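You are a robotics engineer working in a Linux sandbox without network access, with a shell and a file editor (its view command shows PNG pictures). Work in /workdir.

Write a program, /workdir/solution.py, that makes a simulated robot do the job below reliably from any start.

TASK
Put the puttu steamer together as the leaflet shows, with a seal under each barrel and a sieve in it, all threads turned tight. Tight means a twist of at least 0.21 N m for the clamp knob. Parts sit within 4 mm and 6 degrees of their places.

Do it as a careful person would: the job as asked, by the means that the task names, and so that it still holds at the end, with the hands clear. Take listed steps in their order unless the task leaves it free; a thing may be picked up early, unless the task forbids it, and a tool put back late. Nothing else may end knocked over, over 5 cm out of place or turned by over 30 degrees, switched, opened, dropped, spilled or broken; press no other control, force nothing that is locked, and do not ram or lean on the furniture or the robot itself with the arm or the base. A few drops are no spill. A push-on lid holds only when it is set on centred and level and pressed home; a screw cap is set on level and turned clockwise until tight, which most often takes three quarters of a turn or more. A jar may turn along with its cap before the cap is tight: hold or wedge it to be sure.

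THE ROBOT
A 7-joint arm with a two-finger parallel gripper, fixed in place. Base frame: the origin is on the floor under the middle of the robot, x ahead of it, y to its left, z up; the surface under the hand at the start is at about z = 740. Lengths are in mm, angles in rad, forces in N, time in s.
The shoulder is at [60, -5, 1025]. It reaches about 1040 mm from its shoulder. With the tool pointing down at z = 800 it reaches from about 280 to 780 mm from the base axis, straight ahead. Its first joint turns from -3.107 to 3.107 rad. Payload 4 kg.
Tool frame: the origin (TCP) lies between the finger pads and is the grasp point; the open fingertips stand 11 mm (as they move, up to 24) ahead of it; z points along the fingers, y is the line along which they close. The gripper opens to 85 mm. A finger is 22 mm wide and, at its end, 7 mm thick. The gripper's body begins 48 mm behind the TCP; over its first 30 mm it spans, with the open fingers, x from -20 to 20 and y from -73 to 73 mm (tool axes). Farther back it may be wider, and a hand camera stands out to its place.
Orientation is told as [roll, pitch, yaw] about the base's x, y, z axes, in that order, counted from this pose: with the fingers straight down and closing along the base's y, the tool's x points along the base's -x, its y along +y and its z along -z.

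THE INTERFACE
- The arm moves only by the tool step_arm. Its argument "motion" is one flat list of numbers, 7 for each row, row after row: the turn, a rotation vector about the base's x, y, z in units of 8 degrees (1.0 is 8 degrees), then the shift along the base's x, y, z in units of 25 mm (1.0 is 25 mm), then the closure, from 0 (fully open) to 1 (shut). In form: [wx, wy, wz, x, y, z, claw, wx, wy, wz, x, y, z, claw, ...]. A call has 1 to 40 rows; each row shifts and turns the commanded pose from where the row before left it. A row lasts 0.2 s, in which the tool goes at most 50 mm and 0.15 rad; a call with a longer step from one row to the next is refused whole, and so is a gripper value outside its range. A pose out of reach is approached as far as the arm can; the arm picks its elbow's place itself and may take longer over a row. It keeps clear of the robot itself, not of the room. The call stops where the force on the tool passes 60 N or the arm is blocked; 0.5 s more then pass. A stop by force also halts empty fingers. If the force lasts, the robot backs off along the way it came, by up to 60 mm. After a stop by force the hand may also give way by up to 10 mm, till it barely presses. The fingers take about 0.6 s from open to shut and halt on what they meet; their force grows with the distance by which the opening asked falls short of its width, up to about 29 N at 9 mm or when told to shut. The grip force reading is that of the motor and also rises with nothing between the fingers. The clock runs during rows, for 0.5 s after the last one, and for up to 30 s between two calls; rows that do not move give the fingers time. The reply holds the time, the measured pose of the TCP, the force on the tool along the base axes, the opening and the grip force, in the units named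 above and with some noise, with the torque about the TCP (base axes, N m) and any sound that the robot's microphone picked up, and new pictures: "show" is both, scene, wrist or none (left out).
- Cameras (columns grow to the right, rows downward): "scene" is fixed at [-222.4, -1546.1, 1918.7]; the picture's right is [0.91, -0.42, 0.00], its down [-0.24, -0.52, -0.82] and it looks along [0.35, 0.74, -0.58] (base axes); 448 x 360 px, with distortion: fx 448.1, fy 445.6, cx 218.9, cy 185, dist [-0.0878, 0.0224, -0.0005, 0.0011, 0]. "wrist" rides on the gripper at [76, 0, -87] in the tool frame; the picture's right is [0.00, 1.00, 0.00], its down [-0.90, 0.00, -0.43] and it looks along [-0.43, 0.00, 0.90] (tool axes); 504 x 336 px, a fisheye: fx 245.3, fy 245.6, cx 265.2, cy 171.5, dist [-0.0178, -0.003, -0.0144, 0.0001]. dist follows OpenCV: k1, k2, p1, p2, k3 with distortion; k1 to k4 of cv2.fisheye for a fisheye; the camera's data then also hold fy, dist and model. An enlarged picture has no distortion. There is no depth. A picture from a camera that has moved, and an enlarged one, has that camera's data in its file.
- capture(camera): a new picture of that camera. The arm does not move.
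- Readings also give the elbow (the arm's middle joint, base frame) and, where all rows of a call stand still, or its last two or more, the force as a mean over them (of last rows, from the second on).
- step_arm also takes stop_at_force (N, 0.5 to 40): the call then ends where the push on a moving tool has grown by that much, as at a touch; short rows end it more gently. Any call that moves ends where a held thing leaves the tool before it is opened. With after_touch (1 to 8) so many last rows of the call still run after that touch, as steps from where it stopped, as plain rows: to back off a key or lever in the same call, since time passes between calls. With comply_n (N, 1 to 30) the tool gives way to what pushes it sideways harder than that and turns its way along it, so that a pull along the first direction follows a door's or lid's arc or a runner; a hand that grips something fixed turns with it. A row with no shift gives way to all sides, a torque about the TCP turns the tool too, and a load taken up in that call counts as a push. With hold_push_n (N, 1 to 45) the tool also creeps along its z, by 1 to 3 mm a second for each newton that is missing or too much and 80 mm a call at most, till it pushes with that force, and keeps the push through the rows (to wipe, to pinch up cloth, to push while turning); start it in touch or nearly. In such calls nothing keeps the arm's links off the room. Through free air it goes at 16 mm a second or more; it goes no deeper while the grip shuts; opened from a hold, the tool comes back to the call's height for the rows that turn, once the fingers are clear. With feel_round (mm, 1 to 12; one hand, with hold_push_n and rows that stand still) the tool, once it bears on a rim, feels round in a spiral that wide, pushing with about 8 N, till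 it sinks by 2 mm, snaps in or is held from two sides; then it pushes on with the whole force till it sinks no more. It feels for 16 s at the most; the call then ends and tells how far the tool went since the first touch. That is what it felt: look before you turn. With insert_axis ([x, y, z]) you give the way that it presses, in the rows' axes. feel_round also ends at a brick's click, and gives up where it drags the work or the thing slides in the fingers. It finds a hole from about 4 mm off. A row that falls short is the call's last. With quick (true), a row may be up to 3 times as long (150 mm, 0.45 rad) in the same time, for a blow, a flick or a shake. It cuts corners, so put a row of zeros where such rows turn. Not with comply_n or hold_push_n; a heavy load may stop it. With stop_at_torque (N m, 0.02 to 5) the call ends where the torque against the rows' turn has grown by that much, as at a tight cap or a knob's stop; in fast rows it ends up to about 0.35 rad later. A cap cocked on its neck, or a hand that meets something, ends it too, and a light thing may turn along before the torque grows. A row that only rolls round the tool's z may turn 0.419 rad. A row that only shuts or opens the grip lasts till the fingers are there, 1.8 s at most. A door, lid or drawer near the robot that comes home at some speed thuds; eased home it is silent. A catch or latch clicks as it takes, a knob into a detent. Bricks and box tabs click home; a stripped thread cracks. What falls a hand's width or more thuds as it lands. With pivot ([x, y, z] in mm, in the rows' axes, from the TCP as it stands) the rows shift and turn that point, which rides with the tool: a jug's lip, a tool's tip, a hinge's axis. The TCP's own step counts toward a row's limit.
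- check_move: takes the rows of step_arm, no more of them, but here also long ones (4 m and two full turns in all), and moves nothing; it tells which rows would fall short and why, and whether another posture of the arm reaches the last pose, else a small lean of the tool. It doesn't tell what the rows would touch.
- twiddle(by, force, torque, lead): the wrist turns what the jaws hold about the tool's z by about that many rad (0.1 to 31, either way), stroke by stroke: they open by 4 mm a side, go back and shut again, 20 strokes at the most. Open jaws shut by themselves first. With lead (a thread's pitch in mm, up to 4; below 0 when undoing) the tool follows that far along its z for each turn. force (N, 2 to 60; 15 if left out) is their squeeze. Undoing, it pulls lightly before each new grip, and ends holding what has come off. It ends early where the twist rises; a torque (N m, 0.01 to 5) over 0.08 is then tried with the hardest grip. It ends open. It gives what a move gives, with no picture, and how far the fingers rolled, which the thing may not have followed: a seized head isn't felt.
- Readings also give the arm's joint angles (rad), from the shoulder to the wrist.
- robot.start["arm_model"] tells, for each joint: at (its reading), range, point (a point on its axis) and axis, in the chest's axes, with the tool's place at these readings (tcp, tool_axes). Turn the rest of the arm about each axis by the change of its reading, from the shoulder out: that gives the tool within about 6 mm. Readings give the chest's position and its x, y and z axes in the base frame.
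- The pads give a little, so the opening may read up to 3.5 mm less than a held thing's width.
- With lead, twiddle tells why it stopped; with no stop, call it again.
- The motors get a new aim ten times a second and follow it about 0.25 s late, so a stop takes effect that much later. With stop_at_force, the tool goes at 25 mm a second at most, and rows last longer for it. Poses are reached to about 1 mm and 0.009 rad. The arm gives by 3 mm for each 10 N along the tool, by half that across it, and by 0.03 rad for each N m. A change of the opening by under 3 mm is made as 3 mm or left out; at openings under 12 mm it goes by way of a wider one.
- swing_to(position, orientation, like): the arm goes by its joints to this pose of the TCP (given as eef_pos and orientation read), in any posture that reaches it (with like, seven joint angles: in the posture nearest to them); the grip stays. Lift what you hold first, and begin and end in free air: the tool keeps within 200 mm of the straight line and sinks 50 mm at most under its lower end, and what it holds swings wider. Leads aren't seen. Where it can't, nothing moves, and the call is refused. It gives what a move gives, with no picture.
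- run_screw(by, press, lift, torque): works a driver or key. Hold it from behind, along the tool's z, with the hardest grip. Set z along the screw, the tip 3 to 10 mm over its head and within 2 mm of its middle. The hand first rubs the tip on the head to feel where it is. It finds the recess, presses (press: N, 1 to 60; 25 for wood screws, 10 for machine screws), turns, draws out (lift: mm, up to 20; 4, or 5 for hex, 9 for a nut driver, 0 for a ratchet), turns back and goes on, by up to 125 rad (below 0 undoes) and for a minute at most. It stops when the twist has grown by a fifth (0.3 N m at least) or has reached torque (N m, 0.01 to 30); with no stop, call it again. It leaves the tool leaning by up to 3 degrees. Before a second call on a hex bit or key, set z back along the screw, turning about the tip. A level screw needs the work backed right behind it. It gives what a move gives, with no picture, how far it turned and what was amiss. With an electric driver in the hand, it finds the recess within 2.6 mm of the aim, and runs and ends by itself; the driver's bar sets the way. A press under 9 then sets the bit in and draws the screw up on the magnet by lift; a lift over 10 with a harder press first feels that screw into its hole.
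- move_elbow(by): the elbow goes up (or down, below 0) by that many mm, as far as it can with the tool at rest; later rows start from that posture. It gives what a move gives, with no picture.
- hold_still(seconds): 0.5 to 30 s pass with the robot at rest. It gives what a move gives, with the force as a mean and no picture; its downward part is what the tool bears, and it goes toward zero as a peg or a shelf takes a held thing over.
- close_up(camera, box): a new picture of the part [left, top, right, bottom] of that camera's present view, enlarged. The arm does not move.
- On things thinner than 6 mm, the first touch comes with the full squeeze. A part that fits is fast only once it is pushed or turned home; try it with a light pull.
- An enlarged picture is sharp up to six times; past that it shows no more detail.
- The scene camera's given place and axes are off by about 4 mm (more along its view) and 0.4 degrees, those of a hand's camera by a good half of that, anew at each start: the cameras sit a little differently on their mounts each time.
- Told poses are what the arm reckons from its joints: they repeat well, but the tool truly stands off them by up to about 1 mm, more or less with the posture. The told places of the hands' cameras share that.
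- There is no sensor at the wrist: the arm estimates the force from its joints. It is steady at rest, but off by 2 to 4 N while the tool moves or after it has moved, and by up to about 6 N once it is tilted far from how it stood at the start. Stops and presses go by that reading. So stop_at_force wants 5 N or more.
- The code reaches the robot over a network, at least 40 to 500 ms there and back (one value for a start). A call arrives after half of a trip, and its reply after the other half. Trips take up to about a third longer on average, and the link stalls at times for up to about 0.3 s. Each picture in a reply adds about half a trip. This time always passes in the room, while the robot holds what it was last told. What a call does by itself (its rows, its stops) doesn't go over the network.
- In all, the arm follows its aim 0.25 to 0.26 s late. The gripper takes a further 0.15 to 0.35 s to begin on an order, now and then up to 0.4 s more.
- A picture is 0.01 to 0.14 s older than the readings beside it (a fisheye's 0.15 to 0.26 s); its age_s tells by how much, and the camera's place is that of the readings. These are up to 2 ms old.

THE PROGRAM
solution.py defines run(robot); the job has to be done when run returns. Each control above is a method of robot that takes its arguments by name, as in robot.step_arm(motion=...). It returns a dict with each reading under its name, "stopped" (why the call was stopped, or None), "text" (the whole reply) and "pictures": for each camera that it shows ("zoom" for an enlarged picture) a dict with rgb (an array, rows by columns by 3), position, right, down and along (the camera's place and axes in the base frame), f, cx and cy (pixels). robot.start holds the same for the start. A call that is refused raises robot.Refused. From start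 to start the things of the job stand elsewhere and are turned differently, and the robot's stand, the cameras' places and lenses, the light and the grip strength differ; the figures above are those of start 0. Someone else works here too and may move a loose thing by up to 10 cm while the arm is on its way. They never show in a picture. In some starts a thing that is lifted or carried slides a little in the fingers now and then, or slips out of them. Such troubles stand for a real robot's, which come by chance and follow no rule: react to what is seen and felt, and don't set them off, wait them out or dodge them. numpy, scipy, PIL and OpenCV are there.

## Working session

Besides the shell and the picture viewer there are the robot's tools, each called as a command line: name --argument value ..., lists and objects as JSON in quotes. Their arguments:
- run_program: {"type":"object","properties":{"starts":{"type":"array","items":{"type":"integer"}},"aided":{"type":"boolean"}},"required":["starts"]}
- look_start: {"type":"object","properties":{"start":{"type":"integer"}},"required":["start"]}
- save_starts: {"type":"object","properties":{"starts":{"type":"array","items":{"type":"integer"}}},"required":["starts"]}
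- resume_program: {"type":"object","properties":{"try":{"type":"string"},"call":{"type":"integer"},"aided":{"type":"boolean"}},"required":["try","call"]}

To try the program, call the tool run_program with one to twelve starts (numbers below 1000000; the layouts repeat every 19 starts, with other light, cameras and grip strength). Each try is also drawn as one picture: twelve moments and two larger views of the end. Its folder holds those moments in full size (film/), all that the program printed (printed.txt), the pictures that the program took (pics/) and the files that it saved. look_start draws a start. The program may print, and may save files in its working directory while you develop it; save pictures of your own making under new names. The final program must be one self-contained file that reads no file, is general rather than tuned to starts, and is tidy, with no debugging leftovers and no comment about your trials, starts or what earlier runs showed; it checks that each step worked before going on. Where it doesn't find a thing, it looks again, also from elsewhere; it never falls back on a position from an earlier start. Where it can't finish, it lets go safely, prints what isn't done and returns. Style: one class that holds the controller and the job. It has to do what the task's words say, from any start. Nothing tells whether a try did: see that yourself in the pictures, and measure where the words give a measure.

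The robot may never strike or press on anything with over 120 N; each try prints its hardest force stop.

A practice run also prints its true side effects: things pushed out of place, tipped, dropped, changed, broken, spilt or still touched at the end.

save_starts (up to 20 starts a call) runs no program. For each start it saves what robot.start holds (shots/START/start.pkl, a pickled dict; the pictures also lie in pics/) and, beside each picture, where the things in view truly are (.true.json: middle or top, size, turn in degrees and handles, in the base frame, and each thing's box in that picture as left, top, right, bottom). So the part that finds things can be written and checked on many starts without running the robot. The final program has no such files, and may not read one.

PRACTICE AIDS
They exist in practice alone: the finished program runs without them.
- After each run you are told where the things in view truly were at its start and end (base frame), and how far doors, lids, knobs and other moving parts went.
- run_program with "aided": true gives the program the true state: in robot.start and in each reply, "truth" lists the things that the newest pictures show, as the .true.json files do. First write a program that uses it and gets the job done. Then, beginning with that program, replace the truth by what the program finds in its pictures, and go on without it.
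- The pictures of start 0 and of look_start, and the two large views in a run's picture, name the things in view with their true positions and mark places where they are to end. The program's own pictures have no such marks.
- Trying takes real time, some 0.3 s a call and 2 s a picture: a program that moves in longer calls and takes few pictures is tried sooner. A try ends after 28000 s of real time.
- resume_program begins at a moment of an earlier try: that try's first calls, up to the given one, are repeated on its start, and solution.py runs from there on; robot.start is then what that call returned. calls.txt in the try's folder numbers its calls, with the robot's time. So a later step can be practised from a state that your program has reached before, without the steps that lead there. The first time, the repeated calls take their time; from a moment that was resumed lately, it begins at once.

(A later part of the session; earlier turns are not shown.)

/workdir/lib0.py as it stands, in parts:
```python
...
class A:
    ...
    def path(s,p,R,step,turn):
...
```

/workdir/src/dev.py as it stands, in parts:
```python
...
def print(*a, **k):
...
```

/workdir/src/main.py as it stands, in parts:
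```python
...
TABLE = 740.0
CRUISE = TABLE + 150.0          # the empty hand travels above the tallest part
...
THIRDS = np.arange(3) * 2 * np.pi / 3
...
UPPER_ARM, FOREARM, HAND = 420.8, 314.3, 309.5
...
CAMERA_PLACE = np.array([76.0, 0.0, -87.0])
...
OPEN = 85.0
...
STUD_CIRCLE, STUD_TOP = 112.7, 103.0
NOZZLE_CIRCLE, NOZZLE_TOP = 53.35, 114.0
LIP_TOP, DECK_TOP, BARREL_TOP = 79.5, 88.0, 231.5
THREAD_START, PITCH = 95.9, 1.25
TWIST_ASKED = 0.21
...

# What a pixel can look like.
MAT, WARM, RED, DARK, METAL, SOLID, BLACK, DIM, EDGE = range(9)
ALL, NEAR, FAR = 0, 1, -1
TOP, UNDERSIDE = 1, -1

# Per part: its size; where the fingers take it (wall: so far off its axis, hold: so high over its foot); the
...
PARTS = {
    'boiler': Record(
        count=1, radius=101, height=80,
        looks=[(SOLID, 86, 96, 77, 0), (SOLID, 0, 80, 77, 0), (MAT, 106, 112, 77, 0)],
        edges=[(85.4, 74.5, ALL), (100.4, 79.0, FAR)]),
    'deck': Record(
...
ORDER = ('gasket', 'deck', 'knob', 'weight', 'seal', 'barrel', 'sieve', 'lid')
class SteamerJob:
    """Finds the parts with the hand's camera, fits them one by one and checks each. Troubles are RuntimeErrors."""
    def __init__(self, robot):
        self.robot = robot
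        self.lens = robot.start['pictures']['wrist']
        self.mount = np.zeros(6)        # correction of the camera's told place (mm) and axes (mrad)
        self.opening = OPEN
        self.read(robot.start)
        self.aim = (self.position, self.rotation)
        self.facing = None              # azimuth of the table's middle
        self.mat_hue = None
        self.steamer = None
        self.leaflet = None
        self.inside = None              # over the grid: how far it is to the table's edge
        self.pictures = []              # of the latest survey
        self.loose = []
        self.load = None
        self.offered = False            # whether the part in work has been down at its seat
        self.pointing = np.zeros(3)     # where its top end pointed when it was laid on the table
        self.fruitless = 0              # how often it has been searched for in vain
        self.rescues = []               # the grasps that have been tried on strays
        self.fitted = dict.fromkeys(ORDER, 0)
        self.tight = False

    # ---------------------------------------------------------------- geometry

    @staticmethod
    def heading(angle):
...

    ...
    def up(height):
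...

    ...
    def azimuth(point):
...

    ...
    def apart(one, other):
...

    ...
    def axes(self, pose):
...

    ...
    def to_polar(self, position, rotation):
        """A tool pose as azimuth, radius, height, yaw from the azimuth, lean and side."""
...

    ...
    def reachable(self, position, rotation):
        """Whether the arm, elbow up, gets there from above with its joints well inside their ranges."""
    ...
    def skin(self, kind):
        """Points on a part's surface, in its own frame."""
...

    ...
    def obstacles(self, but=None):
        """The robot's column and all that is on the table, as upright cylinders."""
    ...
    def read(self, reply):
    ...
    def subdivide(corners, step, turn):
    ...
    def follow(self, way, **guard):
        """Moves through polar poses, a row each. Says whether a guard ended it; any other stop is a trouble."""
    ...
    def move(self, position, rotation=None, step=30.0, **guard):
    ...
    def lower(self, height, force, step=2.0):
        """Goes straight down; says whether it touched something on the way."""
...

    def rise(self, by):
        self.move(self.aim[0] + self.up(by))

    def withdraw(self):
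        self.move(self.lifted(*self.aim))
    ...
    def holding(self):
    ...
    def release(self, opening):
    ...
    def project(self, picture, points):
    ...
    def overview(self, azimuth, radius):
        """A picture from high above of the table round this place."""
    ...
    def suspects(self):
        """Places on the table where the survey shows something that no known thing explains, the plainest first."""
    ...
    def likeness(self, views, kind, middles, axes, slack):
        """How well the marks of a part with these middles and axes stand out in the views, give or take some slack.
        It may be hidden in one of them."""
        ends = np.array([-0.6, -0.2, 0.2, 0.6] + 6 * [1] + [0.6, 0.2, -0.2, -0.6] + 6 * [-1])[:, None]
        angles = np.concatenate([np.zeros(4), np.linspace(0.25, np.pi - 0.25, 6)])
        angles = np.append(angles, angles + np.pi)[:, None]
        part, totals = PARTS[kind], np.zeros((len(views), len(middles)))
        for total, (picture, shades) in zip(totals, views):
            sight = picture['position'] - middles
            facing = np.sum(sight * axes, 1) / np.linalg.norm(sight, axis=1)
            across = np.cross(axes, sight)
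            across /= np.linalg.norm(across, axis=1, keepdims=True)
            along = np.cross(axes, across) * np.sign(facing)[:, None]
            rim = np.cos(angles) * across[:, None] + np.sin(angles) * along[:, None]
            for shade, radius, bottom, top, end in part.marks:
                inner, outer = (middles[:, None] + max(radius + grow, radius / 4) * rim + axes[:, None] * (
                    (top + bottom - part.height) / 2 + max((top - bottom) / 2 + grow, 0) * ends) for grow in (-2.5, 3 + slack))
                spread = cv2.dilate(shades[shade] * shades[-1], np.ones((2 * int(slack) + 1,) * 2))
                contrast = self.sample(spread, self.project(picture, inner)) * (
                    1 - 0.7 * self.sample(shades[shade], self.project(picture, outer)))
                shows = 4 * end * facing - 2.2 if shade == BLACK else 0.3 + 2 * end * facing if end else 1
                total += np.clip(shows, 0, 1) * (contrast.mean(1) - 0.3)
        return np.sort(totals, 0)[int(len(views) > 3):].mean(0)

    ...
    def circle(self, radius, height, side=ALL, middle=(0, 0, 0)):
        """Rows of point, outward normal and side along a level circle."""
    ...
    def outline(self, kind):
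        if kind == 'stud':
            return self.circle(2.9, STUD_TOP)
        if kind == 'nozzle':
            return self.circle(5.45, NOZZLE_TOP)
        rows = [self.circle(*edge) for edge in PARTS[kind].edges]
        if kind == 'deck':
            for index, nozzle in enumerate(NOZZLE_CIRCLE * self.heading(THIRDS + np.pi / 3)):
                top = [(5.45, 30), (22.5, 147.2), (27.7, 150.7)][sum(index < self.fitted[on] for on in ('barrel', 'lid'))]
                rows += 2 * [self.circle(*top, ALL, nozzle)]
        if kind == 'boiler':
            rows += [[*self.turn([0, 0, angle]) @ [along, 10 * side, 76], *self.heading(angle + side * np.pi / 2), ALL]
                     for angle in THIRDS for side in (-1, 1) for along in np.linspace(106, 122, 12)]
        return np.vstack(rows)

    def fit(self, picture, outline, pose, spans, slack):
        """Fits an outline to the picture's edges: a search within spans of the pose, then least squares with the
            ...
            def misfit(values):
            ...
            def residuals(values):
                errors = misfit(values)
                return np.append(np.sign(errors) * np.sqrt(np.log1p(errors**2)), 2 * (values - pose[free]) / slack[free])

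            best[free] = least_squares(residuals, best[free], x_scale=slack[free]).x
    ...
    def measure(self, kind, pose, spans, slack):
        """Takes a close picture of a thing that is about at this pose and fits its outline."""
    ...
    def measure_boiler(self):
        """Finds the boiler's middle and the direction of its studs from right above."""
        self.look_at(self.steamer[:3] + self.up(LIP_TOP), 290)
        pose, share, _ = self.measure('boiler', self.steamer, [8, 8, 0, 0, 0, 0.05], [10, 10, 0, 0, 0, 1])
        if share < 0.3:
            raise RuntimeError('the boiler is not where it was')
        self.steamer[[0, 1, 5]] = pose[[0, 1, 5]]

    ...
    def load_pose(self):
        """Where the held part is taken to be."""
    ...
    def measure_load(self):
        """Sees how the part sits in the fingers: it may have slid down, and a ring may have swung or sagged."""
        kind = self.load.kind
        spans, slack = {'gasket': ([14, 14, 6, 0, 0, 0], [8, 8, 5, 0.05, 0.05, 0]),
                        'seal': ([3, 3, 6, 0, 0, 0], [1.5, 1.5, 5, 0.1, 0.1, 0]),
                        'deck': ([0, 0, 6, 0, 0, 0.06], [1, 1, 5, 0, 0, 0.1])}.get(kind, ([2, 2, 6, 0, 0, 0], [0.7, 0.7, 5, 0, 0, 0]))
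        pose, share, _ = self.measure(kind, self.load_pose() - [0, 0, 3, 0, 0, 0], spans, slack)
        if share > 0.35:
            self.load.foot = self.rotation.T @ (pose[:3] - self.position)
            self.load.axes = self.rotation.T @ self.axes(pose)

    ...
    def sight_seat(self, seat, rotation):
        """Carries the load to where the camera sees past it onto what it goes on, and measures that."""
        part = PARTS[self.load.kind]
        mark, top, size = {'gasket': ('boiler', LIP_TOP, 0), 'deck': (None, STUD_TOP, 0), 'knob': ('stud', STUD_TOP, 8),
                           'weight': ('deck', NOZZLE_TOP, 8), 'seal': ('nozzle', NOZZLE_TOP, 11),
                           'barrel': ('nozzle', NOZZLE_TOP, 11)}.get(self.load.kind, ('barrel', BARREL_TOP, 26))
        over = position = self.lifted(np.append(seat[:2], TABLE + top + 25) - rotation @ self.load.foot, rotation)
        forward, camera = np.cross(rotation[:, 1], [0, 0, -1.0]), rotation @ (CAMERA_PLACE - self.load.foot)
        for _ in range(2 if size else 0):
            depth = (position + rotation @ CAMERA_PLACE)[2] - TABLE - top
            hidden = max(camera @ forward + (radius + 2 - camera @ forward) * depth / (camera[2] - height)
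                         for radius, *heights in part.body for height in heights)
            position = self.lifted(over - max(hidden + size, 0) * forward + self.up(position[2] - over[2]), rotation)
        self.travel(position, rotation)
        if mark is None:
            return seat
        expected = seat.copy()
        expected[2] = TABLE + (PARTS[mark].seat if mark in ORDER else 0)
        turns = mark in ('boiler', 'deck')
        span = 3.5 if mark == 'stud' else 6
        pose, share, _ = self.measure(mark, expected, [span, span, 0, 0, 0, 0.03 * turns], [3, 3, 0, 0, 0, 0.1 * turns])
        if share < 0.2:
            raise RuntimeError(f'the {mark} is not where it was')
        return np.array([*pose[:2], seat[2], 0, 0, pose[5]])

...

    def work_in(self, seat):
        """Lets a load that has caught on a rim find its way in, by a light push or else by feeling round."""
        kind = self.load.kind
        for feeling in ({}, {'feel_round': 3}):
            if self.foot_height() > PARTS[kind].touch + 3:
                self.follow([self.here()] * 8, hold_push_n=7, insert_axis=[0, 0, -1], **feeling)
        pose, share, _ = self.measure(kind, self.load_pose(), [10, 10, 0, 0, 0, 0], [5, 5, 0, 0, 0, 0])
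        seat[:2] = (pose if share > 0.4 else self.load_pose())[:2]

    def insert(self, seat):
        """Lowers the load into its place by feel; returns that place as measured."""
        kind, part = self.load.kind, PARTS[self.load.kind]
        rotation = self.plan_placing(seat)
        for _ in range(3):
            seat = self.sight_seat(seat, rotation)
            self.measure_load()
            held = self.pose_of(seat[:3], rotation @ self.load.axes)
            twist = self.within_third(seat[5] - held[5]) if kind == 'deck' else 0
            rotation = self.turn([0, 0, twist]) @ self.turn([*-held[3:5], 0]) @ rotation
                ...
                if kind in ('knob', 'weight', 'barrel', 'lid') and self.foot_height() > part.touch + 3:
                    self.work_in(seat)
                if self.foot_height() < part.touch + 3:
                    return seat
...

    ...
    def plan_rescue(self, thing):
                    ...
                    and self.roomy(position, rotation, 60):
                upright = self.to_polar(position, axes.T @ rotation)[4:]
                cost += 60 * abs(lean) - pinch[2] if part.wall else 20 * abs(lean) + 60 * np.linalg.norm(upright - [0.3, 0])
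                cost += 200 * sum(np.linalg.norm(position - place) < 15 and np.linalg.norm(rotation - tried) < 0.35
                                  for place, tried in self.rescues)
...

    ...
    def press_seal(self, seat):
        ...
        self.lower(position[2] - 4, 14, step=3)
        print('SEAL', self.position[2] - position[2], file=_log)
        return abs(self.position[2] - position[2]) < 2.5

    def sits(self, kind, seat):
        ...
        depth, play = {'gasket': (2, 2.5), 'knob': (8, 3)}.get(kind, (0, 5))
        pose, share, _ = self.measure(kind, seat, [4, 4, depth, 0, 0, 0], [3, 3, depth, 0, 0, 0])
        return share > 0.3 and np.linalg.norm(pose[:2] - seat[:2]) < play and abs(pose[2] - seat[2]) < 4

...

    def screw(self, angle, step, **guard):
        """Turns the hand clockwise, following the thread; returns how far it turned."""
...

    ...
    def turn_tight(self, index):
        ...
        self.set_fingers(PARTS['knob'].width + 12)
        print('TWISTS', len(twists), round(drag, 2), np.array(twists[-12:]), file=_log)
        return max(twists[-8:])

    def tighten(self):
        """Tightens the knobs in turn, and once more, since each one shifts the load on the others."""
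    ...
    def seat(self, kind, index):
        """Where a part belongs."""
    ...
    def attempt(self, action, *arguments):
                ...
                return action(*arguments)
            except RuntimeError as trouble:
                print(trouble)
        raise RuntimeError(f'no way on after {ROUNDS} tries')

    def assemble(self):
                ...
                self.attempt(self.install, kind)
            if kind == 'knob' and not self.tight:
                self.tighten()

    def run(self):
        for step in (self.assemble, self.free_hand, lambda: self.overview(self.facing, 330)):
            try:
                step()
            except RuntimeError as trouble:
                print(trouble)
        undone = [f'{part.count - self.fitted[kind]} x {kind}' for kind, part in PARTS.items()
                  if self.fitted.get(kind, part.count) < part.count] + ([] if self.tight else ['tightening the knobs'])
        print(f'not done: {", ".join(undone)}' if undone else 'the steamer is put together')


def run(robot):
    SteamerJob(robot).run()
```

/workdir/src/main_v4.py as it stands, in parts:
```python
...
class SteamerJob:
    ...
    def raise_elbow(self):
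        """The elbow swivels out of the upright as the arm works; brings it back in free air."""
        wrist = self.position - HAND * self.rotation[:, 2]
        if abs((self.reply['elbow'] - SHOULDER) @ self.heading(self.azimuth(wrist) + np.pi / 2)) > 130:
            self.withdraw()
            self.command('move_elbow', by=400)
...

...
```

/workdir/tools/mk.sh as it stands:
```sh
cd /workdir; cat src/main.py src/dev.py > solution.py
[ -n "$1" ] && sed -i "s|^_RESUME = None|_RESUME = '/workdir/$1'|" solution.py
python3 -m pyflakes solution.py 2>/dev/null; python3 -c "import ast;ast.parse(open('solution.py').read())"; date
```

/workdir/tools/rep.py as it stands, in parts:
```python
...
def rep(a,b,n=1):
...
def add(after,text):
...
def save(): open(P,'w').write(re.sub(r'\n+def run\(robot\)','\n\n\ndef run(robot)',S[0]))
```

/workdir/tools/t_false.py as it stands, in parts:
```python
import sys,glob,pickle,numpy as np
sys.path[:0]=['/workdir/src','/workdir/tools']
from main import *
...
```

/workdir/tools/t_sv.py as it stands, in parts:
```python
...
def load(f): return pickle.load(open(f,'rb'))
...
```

View /workdir/v/m.png

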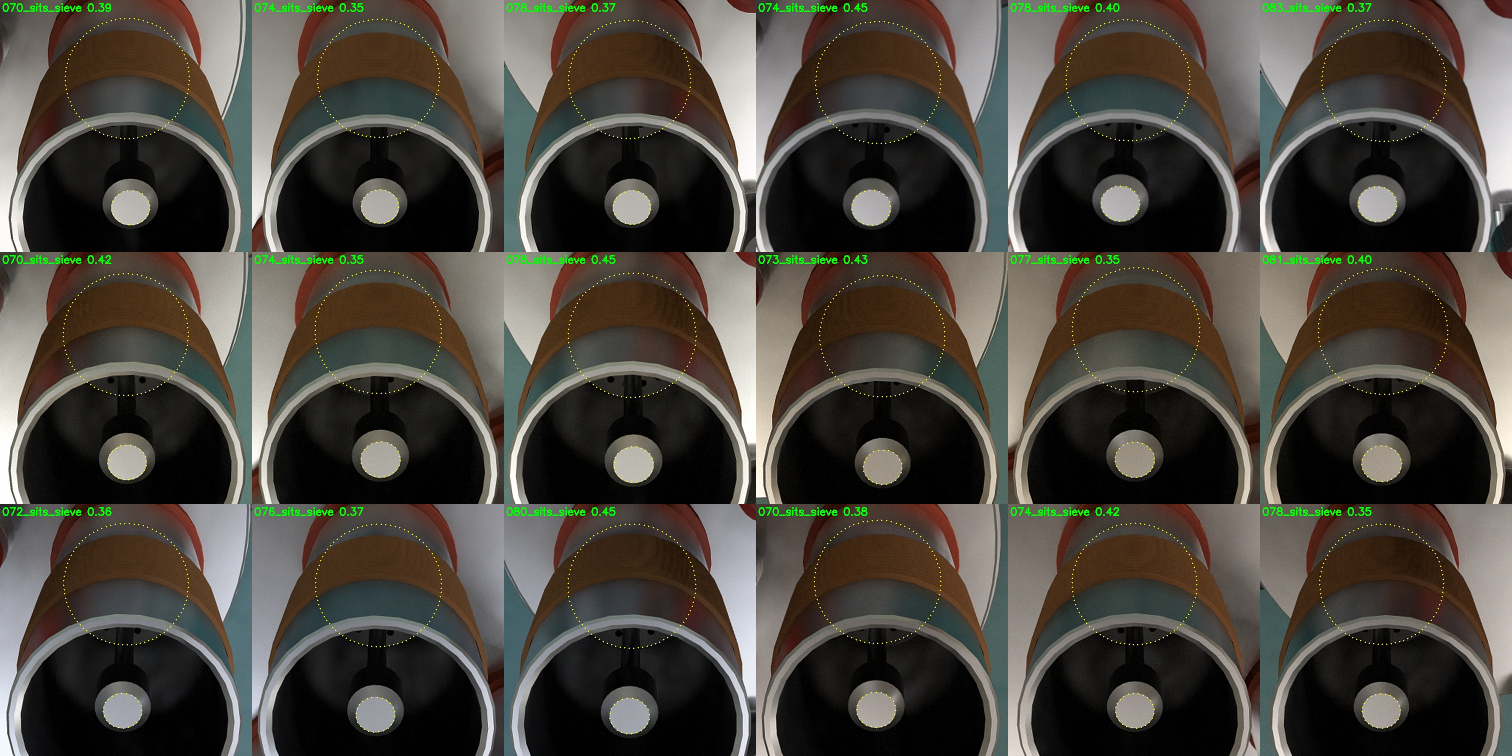

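```bash
cd /workdir; cp src/main.py src/main_v7.py; cat > /tmp/e.py <<'EOF'
import sys
sys.path.insert(0,'/workdir/tools')
from rep import *
rep("""        if kind == 'stud':
            return self.circle(2.9, STUD_TOP)
        if kind == 'nozzle':
            return self.circle(5.45, NOZZLE_TOP)
""","""        if kind in TIPS:
            return self.circle(*TIPS[kind])
""")
rep("""THREAD_START, PITCH""","""TIPS = {'stud': (2.9, STUD_TOP), 'nozzle': (5.45, NOZZLE_TOP), 'stem': (4.4, 104.0)}    # radius, height
THREAD_START, PITCH""")
rep("""        pose, share, _ = self.measure(kind, seat, [4, 4, depth, 0, 0, 0], [3, 3, depth, 0, 0, 0])
        return share > 0.3 and""","""        mark, least = ('stem', 0.6) if kind == 'sieve' else (kind, 0.3)
        pose, share, _ = self.measure(mark, seat, [4, 4, depth, 0, 0, 0], [3, 3, depth, 0, 0, 0])
        return share > least and""")
rep("""        if share < 0.3:
            raise RuntimeError('the boiler is not where it was')""","""        if share < 0.26:
            raise RuntimeError('the boiler is not where it was')""")
save()
EOF
python3 /tmp/e.py; cat > tools/t_stem.py <<'EOF'
import sys,glob,pickle,numpy as np
sys.path[:0]=['/workdir/src','/workdir/tools']
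from main import *
np.set_printoptions(precision=2,suppress=True,linewidth=200)
T=[];F=[]
for f in sorted(glob.glob('runs/03[89]_*/fits/*sits_sieve.pkl')):
    d=pickle.load(open(f,'rb'))
    j=SteamerJob.__new__(SteamerJob); j.mount=d['mount']; j.fitted=dict.fromkeys(ORDER,0)
    p,s=j.fit(d['pic'],j.outline('stem'),d['pose'],d['spans'],d['slack'])
    T.append((s,np.linalg.norm(p[:2]-d['pose'][:2])))
for f in sorted(glob.glob('runs/03[89]_*/fits/*sits_barrel.pkl')):
    d=pickle.load(open(f,'rb'))
    j=SteamerJob.__new__(SteamerJob); j.mount=d['mount']; j.fitted=dict.fromkeys(ORDER,0)
    q=d['pose'].copy(); q[2]=TABLE+118.5
    p,s=j.fit(d['pic'],j.outline('stem'),q,d['spans'],d['slack'])
    F.append((s,np.linalg.norm(p[:2]-q[:2])))
T=np.array(T);F=np.array(F)
print(len(T),np.sort(T[:,0])[:10],np.sort(T[:,1])[-10:]); print(len(F),F[np.argsort(F[:,0])[-10:]].T)
EOF
python3 tools/t_stem.py; for p in sight_seat_stud sight_seat_nozzle sight_seat_deck sight_seat_barrel sight_seat_boiler; do python3 tools/t_false.py 'runs/039_*' $p; done
```

```text
42 [0.88 0.92 0.92 0.92 0.92 0.96 0.96 1.   1.   1.  ] [1.1  1.23 1.31 1.32 1.32 1.44 1.58 1.68 1.69 1.89]
42 [[0.42 0.42 0.42 0.46 0.46 0.46 0.5  0.5  0.54 0.58]
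 [2.81 3.86 3.69 2.53 5.08 4.18 3.69 5.82 3.29 4.44]]
sight_seat_stud 30 true [0.46 0.5  0.54 0.54 0.58 0.58 0.58 0.58 0.58 0.58] false [0.22 0.33 0.33 0.38 0.6  0.62]
sight_seat_nozzle 61 true [0.12 0.67 0.67 0.67 0.67 0.67 0.67 0.67 0.67 0.67] false [0.33 0.36 0.38 0.42 0.42 0.44]
sight_seat_deck 10 true [0.42 0.47 0.47 0.48 0.52 0.53 0.55 0.58 0.59 0.61] false [0.12 0.13 0.14 0.14 0.16 0.17]
sight_seat_barrel 60 true [0.57 0.71 0.71 0.72 0.72 0.73 0.74 0.75 0.75 0.76] false [0.41 0.46 0.5  0.55 0.56 0.71]
sight_seat_boiler 10 true [0.29 0.37 0.38 0.38 0.39 0.4  0.41 0.41 0.46 0.49] false [0.15 0.18 0.18 0.18 0.19 0.19]
```

```bash
cd /workdir; cat > /tmp/e.py <<'EOF'
import sys
sys.path.insert(0,'/workdir/tools')
from rep import *
rep("('stem', 0.6)","('stem', 0.7)")
rep("""        if share < 0.2:
            raise RuntimeError(f'the {mark}""","""        if share < 0.24:
            raise RuntimeError(f'the {mark}""")
rep("""        print('SEAL', self.position[2] - position[2], file=_log)
""","")
rep("""        print('TWISTS', len(twists), round(drag, 2), np.array(twists[-12:]), file=_log)
""","")
save()
EOF
python3 /tmp/e.py; awk 'length>120{print NR": "length": "$0}' src/main.py | cut -c1-200; python3 - <<'EOF'
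import ast,re
src=open('/workdir/src/main.py').read(); t=ast.parse(src)
names=[n.name for n in ast.walk(t) if isinstance(n,ast.FunctionDef)]
names+=[x.id for n in t.body if isinstance(n,ast.Assign) for tg in n.targets for x in ast.walk(tg) if isinstance(x,ast.Name)]
for n in names:
    c=len(re.findall(r'\b'+n+r'\b',src))
    if c<2 or (n.islower() and len(re.findall(r'self\.'+n+r'\b',src))<1): print(n,c)
for a in set(re.findall(r'self\.(\w+) *=',src)):
    print(a,len(re.findall(r'self\.'+a+r'\b',src)),end='; ')
EOF
```

```text
77: 125:         marks=[(SOLID, 29.5, 0, 0, UNDERSIDE), (SOLID, 29, 15, 15, TOP), (DARK, 8, 15, 31, TOP), (EDGE, 31.5, -2, 17, ALL)]),
82: 123:         body=[(21.5, 0, 3), (2.5, 3, 90), (6.5, 90, 104)], rests=[0, 1.73], girths=[(97, 13), (70, 5), (35, 5)], match=1.0,
83: 149:         marks=[(METAL, 21.5, 0, 3, ALL), (METAL, 2.5, 8, 48, ALL), (METAL, 2.5, 48, 88, ALL), (METAL, 6.5, 90, 104, ALL), (EDGE, 23.5, -2, 5, ALL)]),
241: 134:                 found += [(*point[:2], 6, point[2] + 2) for point in self.skin(thing.kind)[::2] @ self.axes(thing.pose).T + [x, y, z]]
245: 134:                 found += [(x + u, y + v, 22, z + part.height) for u, v, _ in NOZZLE_CIRCLE * self.heading(angle + np.pi / 3 + THIRDS)]
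378: 126:             drift = np.array([joints[0] - self.azimuth(self.position - HAND * self.rotation[:, 2]), 0, joints[2], 0, 0, 0, 0])
385: 131:                 self.command('swing_to', position=self.reply['eef_pos'], orientation=self.reply['orientation'], like=like.tolist())
451: 122:         view = dict(self.lens, position=self.position + self.rotation @ CAMERA_PLACE, right=right, down=down, along=along)
599: 130:         return [kind for kind in ORDER if self.fitted[kind] + sum(thing.kind == kind for thing in self.loose) < PARTS[kind].count]
605: 125:         pattern = [(SOLID, 4, edge + 8), (MAT, 4, edge - 8), (SOLID, 4, 202 * ends + [8, 16]), (MAT, 4, 222 * ends + [0, 8])]
655: 131:         solids = [np.vstack([[x, y, z] + (radius + 7) * ring for z in (TABLE, top + 5)]) for x, y, radius, top in self.obstacles()]
657: 123:             corners = [[depth, side, height] for depth, height in ((-12, 0), (130, 285), (295, 0)) for side in (-225, 225)]
686: 127:                     (top + bottom - part.height) / 2 + max((top - bottom) / 2 + grow, 0) * ends) for grow in (-2.5, 3 + slack))
702: 126:         tries = random.uniform([*place[:2] - reach, 0, 0, -np.pi], [*place[:2] + reach, highest, steepest, np.pi], (12000, 5))
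712: 134:             scores = self.likeness(views, kind, middles, axes, 8 * spread) + 0.04 * resting + 0.3 * (axes @ self.pointing).clip(max=0)
747: 129:         places += [(place, 25, None) for place in self.suspects() if all(self.apart(place, thing.pose) > 40 for thing in unsure)]
798: 122:                 top = [(5.45, 30), (22.5, 147.2), (27.7, 150.7)][sum(index < self.fitted[on] for on in ('barrel', 'lid'))]
865: 121:                 return np.append(np.sign(errors) * np.sqrt(np.log1p(errors**2)), 2 * (values - pose[free]) / slack[free])
951: 127:             swivels = (thing.pose[5] + np.pi - self.azimuth(foot) + np.add.outer(THIRDS, [-0.2, 0, 0.2]).ravel()) % (2 * np.pi)
960: 121:                 if self.reachable(position, rotation) and self.reachable(position + self.up(CRUISE - foot[2]), rotation):
961: 121:                     cost = awkward + 2 * abs(swivel - np.pi) + self.crowding(position, rotation, part.opening, obstacles)
981: 123:         self.load = Record(kind=thing.kind, foot=foot, axes=held.T @ self.axes(thing.pose), width=self.reply['grip_width'])
1009: 134:                         'deck': ([0, 0, 6, 0, 0, 0.06], [1, 1, 5, 0, 0, 0.1])}.get(kind, ([2, 2, 6, 0, 0, 0], [0.7, 0.7, 5, 0, 0, 0]))
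1129: 123:                     detour = self.apart(spot, self.position) + 4 * max(self.radius(position) - (600 if stands else 470), 0)
1174: 124:                 cost += 60 * abs(lean) - pinch[2] if part.wall else 20 * abs(lean) + 60 * np.linalg.norm(upright - [0.3, 0])
1227: 121:         self.follow(self.subdivide([start, start - [0, 0, PITCH * angle / (2 * np.pi), angle, 0, 0]], 30, step), **guard)
run 3
__init__ 1
rise 9
run 3
ramp 8
away 5
among 4
pixels 19
across 15
step_heights 3
residuals 5
rank 4
misfit 3
residuals 5
robot 5; fitted 17; inside 6; reply 11; rotation 15; steamer 24; rescues 4; aim 18; lens 3; opening 7; load 37; tight 4; offered 6; leaflet 11; mount 5; facing 8; fruitless 4; loose 24; mat_hue 3; pictures 4; position 19; pointing 4; 
```

```bash
cd /workdir; cat > /tmp/e.py <<'EOF'
import sys
sys.path.insert(0,'/workdir/tools')
from rep import *
rep("""(DARK, 8, 15, 31, TOP), (EDGE, 31.5, -2, 17, ALL)]),""","""(DARK, 8, 15, 31, TOP),
               (EDGE, 31.5, -2, 17, ALL)]),""")
rep("""rests=[0, 1.73], girths=[(97, 13), (70, 5), (35, 5)], match=1.0,""","""rests=[0, 1.73],
        girths=[(97, 13), (70, 5), (35, 5)], match=1.0,""")
rep("""(METAL, 2.5, 48, 88, ALL), (METAL, 6.5, 90, 104, ALL), (EDGE""","""(METAL, 2.5, 48, 88, ALL),
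               (METAL, 6.5, 90, 104, ALL), (EDGE""")
rep("""# What a pixel can look like.
MAT, WARM, RED, DARK, METAL, SOLID, BLACK, DIM, EDGE = range(9)
ALL, NEAR, FAR = 0, 1, -1
TOP, UNDERSIDE = 1, -1
""","""# What a pixel can look like. SOLID is all but the table's mat, DIM is the mat or dark, EDGE is a step in colour.
MAT, WARM, RED, DARK, METAL, SOLID, BLACK, DIM, EDGE = range(9)
ALL, NEAR, FAR = 0, 1, -1       # the side of a circle that the camera sees
TOP, UNDERSIDE = 1, -1          # the end of a part from which a mark shows
""")
rep("""                found += [(*point[:2], 6, point[2] + 2) for point in self.skin(thing.kind)[::2] @ self.axes(thing.pose).T + [x, y, z]]
            elif thing.kind == 'deck':
""","""                points = self.skin(thing.kind)[::2] @ self.axes(thing.pose).T + [x, y, z]
                found += [(u, v, 6, w + 2) for u, v, w in points]
            elif thing.kind == 'deck':
                nozzles = NOZZLE_CIRCLE * self.heading(angle + np.pi / 3 + THIRDS)
""")
rep("""for u, v, _ in NOZZLE_CIRCLE * self.heading(angle + np.pi / 3 + THIRDS)]""","""for u, v, _ in nozzles]""")
rep("""    def rise(self, by):
        self.move(self.aim[0] + self.up(by))

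""","")
rep("""            drift = np.array([joints[0] - self.azimuth(self.position - HAND * self.rotation[:, 2]), 0, joints[2], 0, 0, 0, 0])
""","""            wrist = self.position - HAND * self.rotation[:, 2]
            drift = np.array([joints[0] - self.azimuth(wrist), 0, joints[2], 0, 0, 0, 0])
""")
rep("""orientation=self.reply['orientation'], like=like.tolist())""","""orientation=self.reply['orientation'],
                             like=like.tolist())""")
rep("""        view = dict(self.lens, position=self.position + self.rotation @ CAMERA_PLACE, right=right, down=down, along=along)
        pixels = self.project(view, points)
""","""        camera = self.position + self.rotation @ CAMERA_PLACE
        pixels = self.project(dict(self.lens, position=camera, right=right, down=down, along=along), points)
""")
rep("""        return [kind for kind in ORDER if self.fitted[kind] + sum(thing.kind == kind for thing in self.loose) < PARTS[kind].count]
""","""        kinds = [thing.kind for thing in self.loose]
        return [kind for kind in ORDER if self.fitted[kind] + kinds.count(kind) < PARTS[kind].count]
""")
rep("""(MAT, 4, edge - 8), (SOLID, 4, 202""","""(MAT, 4, edge - 8),
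                   (SOLID, 4, 202""")
rep("""for z in (TABLE, top + 5)]) for x, y, radius, top in self.obstacles()]""","""for z in (TABLE, top + 5)])
                  for x, y, radius, top in self.obstacles()]""")
rep("""((-12, 0), (130, 285), (295, 0)) for side in (-225, 225)]""","""((-12, 0), (130, 285), (295, 0))
                       for side in (-225, 225)]""")
rep("""                inner, outer = (middles[:, None] + max(radius + grow, radius / 4) * rim + axes[:, None] * (
                    (top + bottom - part.height) / 2 + max((top - bottom) / 2 + grow, 0) * ends) for grow in (-2.5, 3 + slack))
""","""                level, half = (top + bottom - part.height) / 2, (top - bottom) / 2
                inner, outer = (middles[:, None] + max(radius + grow, radius / 4) * rim
                                + axes[:, None] * (level + max(half + grow, 0) * ends) for grow in (-2.5, 3 + slack))
""")
rep("""        tries = random.uniform([*place[:2] - reach, 0, 0, -np.pi], [*place[:2] + reach, highest, steepest, np.pi], (12000, 5))
""","""        bounds = [*place[:2] - reach, 0, 0, -np.pi], [*place[:2] + reach, highest, steepest, np.pi]
        tries = random.uniform(*bounds, (12000, 5))
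""")
rep("""            scores = self.likeness(views, kind, middles, axes, 8 * spread) + 0.04 * resting + 0.3 * (axes @ self.pointing).clip(max=0)
""","""            scores = self.likeness(views, kind, middles, axes, 8 * spread)
            scores += 0.04 * resting + 0.3 * (axes @ self.pointing).clip(max=0)
""")
rep("""for place in self.suspects() if all(self.apart""","""for place in self.suspects()
                   if all(self.apart""")
rep("""                top = [(5.45, 30), (22.5, 147.2), (27.7, 150.7)][sum(index < self.fitted[on] for on in ('barrel', 'lid'))]
                rows += 2 * [self.circle(*top, ALL, nozzle)]
""","""                stacked = sum(index < self.fitted[cover] for cover in ('barrel', 'lid'))
                rows += 2 * [self.circle(*[(5.45, 30), (22.5, 147.2), (27.7, 150.7)][stacked], ALL, nozzle)]
""")
rep("""                errors = misfit(values)
                return np.append(np.sign(errors) * np.sqrt(np.log1p(errors**2)), 2 * (values - pose[free]) / slack[free])
""","""                errors, drift = misfit(values), (values - pose[free]) / slack[free]
                return np.append(np.sign(errors) * np.sqrt(np.log1p(errors**2)), 2 * drift)
""")
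rep("""            swivels = (thing.pose[5] + np.pi - self.azimuth(foot) + np.add.outer(THIRDS, [-0.2, 0, 0.2]).ravel()) % (2 * np.pi)
""","""            yaws = thing.pose[5] + np.pi + np.add.outer(THIRDS, [-0.2, 0, 0.2]).ravel()
            swivels = (yaws - self.azimuth(foot)) % (2 * np.pi)
""")
rep("""                if self.reachable(position, rotation) and self.reachable(position + self.up(CRUISE - foot[2]), rotation):
                    cost = awkward + 2 * abs(swivel - np.pi) + self.crowding(position, rotation, part.opening, obstacles)
                    best = min(best, (cost, rotation, side), key=lambda plan: plan[0])
""","""                if all(self.reachable(position + self.up(rise), rotation) for rise in (0, CRUISE - foot[2])):
                    crowding = self.crowding(position, rotation, part.opening, obstacles)
                    cost = awkward + 2 * abs(swivel - np.pi) + crowding
                    best = min(best, (cost, rotation, side), key=lambda plan: plan[0])
""")
rep("""axes=held.T @ self.axes(thing.pose), width=self.reply['grip_width'])""","""axes=held.T @ self.axes(thing.pose),
                           width=self.reply['grip_width'])""")
rep("""        spans, slack = {'gasket': ([14, 14, 6, 0, 0, 0], [8, 8, 5, 0.05, 0.05, 0]),
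                        'seal': ([3, 3, 6, 0, 0, 0], [1.5, 1.5, 5, 0.1, 0.1, 0]),
                        'deck': ([0, 0, 6, 0, 0, 0.06], [1, 1, 5, 0, 0, 0.1])}.get(kind, ([2, 2, 6, 0, 0, 0], [0.7, 0.7, 5, 0, 0, 0]))
""","""        plays = {'gasket': ([14, 14, 6, 0, 0, 0], [8, 8, 5, 0.05, 0.05, 0]),
                 'seal': ([3, 3, 6, 0, 0, 0], [1.5, 1.5, 5, 0.1, 0.1, 0]),
                 'deck': ([0, 0, 6, 0, 0, 0.06], [1, 1, 5, 0, 0, 0.1])}
        spans, slack = plays.get(kind, ([2, 2, 6, 0, 0, 0], [0.7, 0.7, 5, 0, 0, 0]))
""")
rep("""                    detour = self.apart(spot, self.position) + 4 * max(self.radius(position) - (600 if stands else 470), 0)
""","""                    stretch = max(self.radius(position) - (600 if stands else 470), 0)
                    detour = self.apart(spot, self.position) + 4 * stretch
""")
rep("""                upright = self.to_polar(position, axes.T @ rotation)[4:]
                cost += 60 * abs(lean) - pinch[2] if part.wall else 20 * abs(lean) + 60 * np.linalg.norm(upright - [0.3, 0])
""","""                strain = np.linalg.norm(self.to_polar(position, axes.T @ rotation)[4:] - [0.3, 0])
                cost += 60 * abs(lean) - pinch[2] if part.wall else 20 * abs(lean) + 60 * strain
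""")
rep("""        self.follow(self.subdivide([start, start - [0, 0, PITCH * angle / (2 * np.pi), angle, 0, 0]], 30, step), **guard)
""","""        self.follow(self.subdivide([start, start - [0, 0, PITCH * angle / (2 * np.pi), angle, 0, 0]], 30, step))
""")
rep("def screw(self, angle, step, **guard):","def screw(self, angle, step):")
rep('''        """Lets a load that has caught on a rim find its way in, by a light push or else by feeling round."""
        kind = self.load.kind
''','''        """Lets a load that has caught on a rim find its way in, by a light push or else by feeling round.
        Returns where that has taken it."""
        kind = self.load.kind
''')
rep("def work_in(self, seat):","def work_in(self):")
rep("""        seat[:2] = (pose if share > 0.4 else self.load_pose())[:2]
""","""        return pose if share > 0.4 else self.load_pose()
""")
rep("                    self.work_in(seat)\n","                    seat[:2] = self.work_in()[:2]\n")
rep("""        self.tight = False

""","""        self.tight = False
        self.troubles = (RuntimeError, ValueError, cv2.error, robot.Refused)

""")
rep("""            except RuntimeError as trouble:
                print(trouble)
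        raise""","""            except self.troubles as trouble:
                print(trouble)
        raise""")
rep("""            if kind == 'knob' and not self.tight:
                self.tighten()

    def run(self):
        for step in (self.assemble, self.free_hand, lambda: self.overview(self.facing, 330)):
            try:
                step()
            except RuntimeError as trouble:
                print(trouble)
""","""            if kind == 'knob' and not self.tight:
                self.tighten()

    def retire(self):
        \"\"\"Takes the hand away; a load for which no spot was found is first lowered till it rests.\"\"\"
        if self.load and self.holding():
            self.lower(TABLE, 6)
            self.release(min(self.load.width + 8, OPEN))
        self.overview(self.facing, 330)

    def run(self):
        for step in (self.assemble, self.free_hand, self.retire):
            try:
                step()
            except self.troubles as trouble:
                print(trouble)
""")
save()
EOF
python3 /tmp/e.py; awk 'length>120{print NR": "length": "$0}' src/main.py | cut -c1-200; grep -n "_log\|print(" src/main.py; diff src/main_v7.py src/main.py | wc -l; bash tools/mk.sh
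```

```text
1348:                print(f'the {kind} went to its place and is nowhere else, but its seat could not be confirmed')
1373:                print(trouble)
1398:                print(trouble)
1401:        print(f'not done: {", ".join(undone)}' if undone else 'the steamer is put together')
219
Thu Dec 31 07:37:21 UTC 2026
```

```bash
cd /workdir; cp src/main.py solution.py; python3 -c "import solution"
```

```text
(no output)
```

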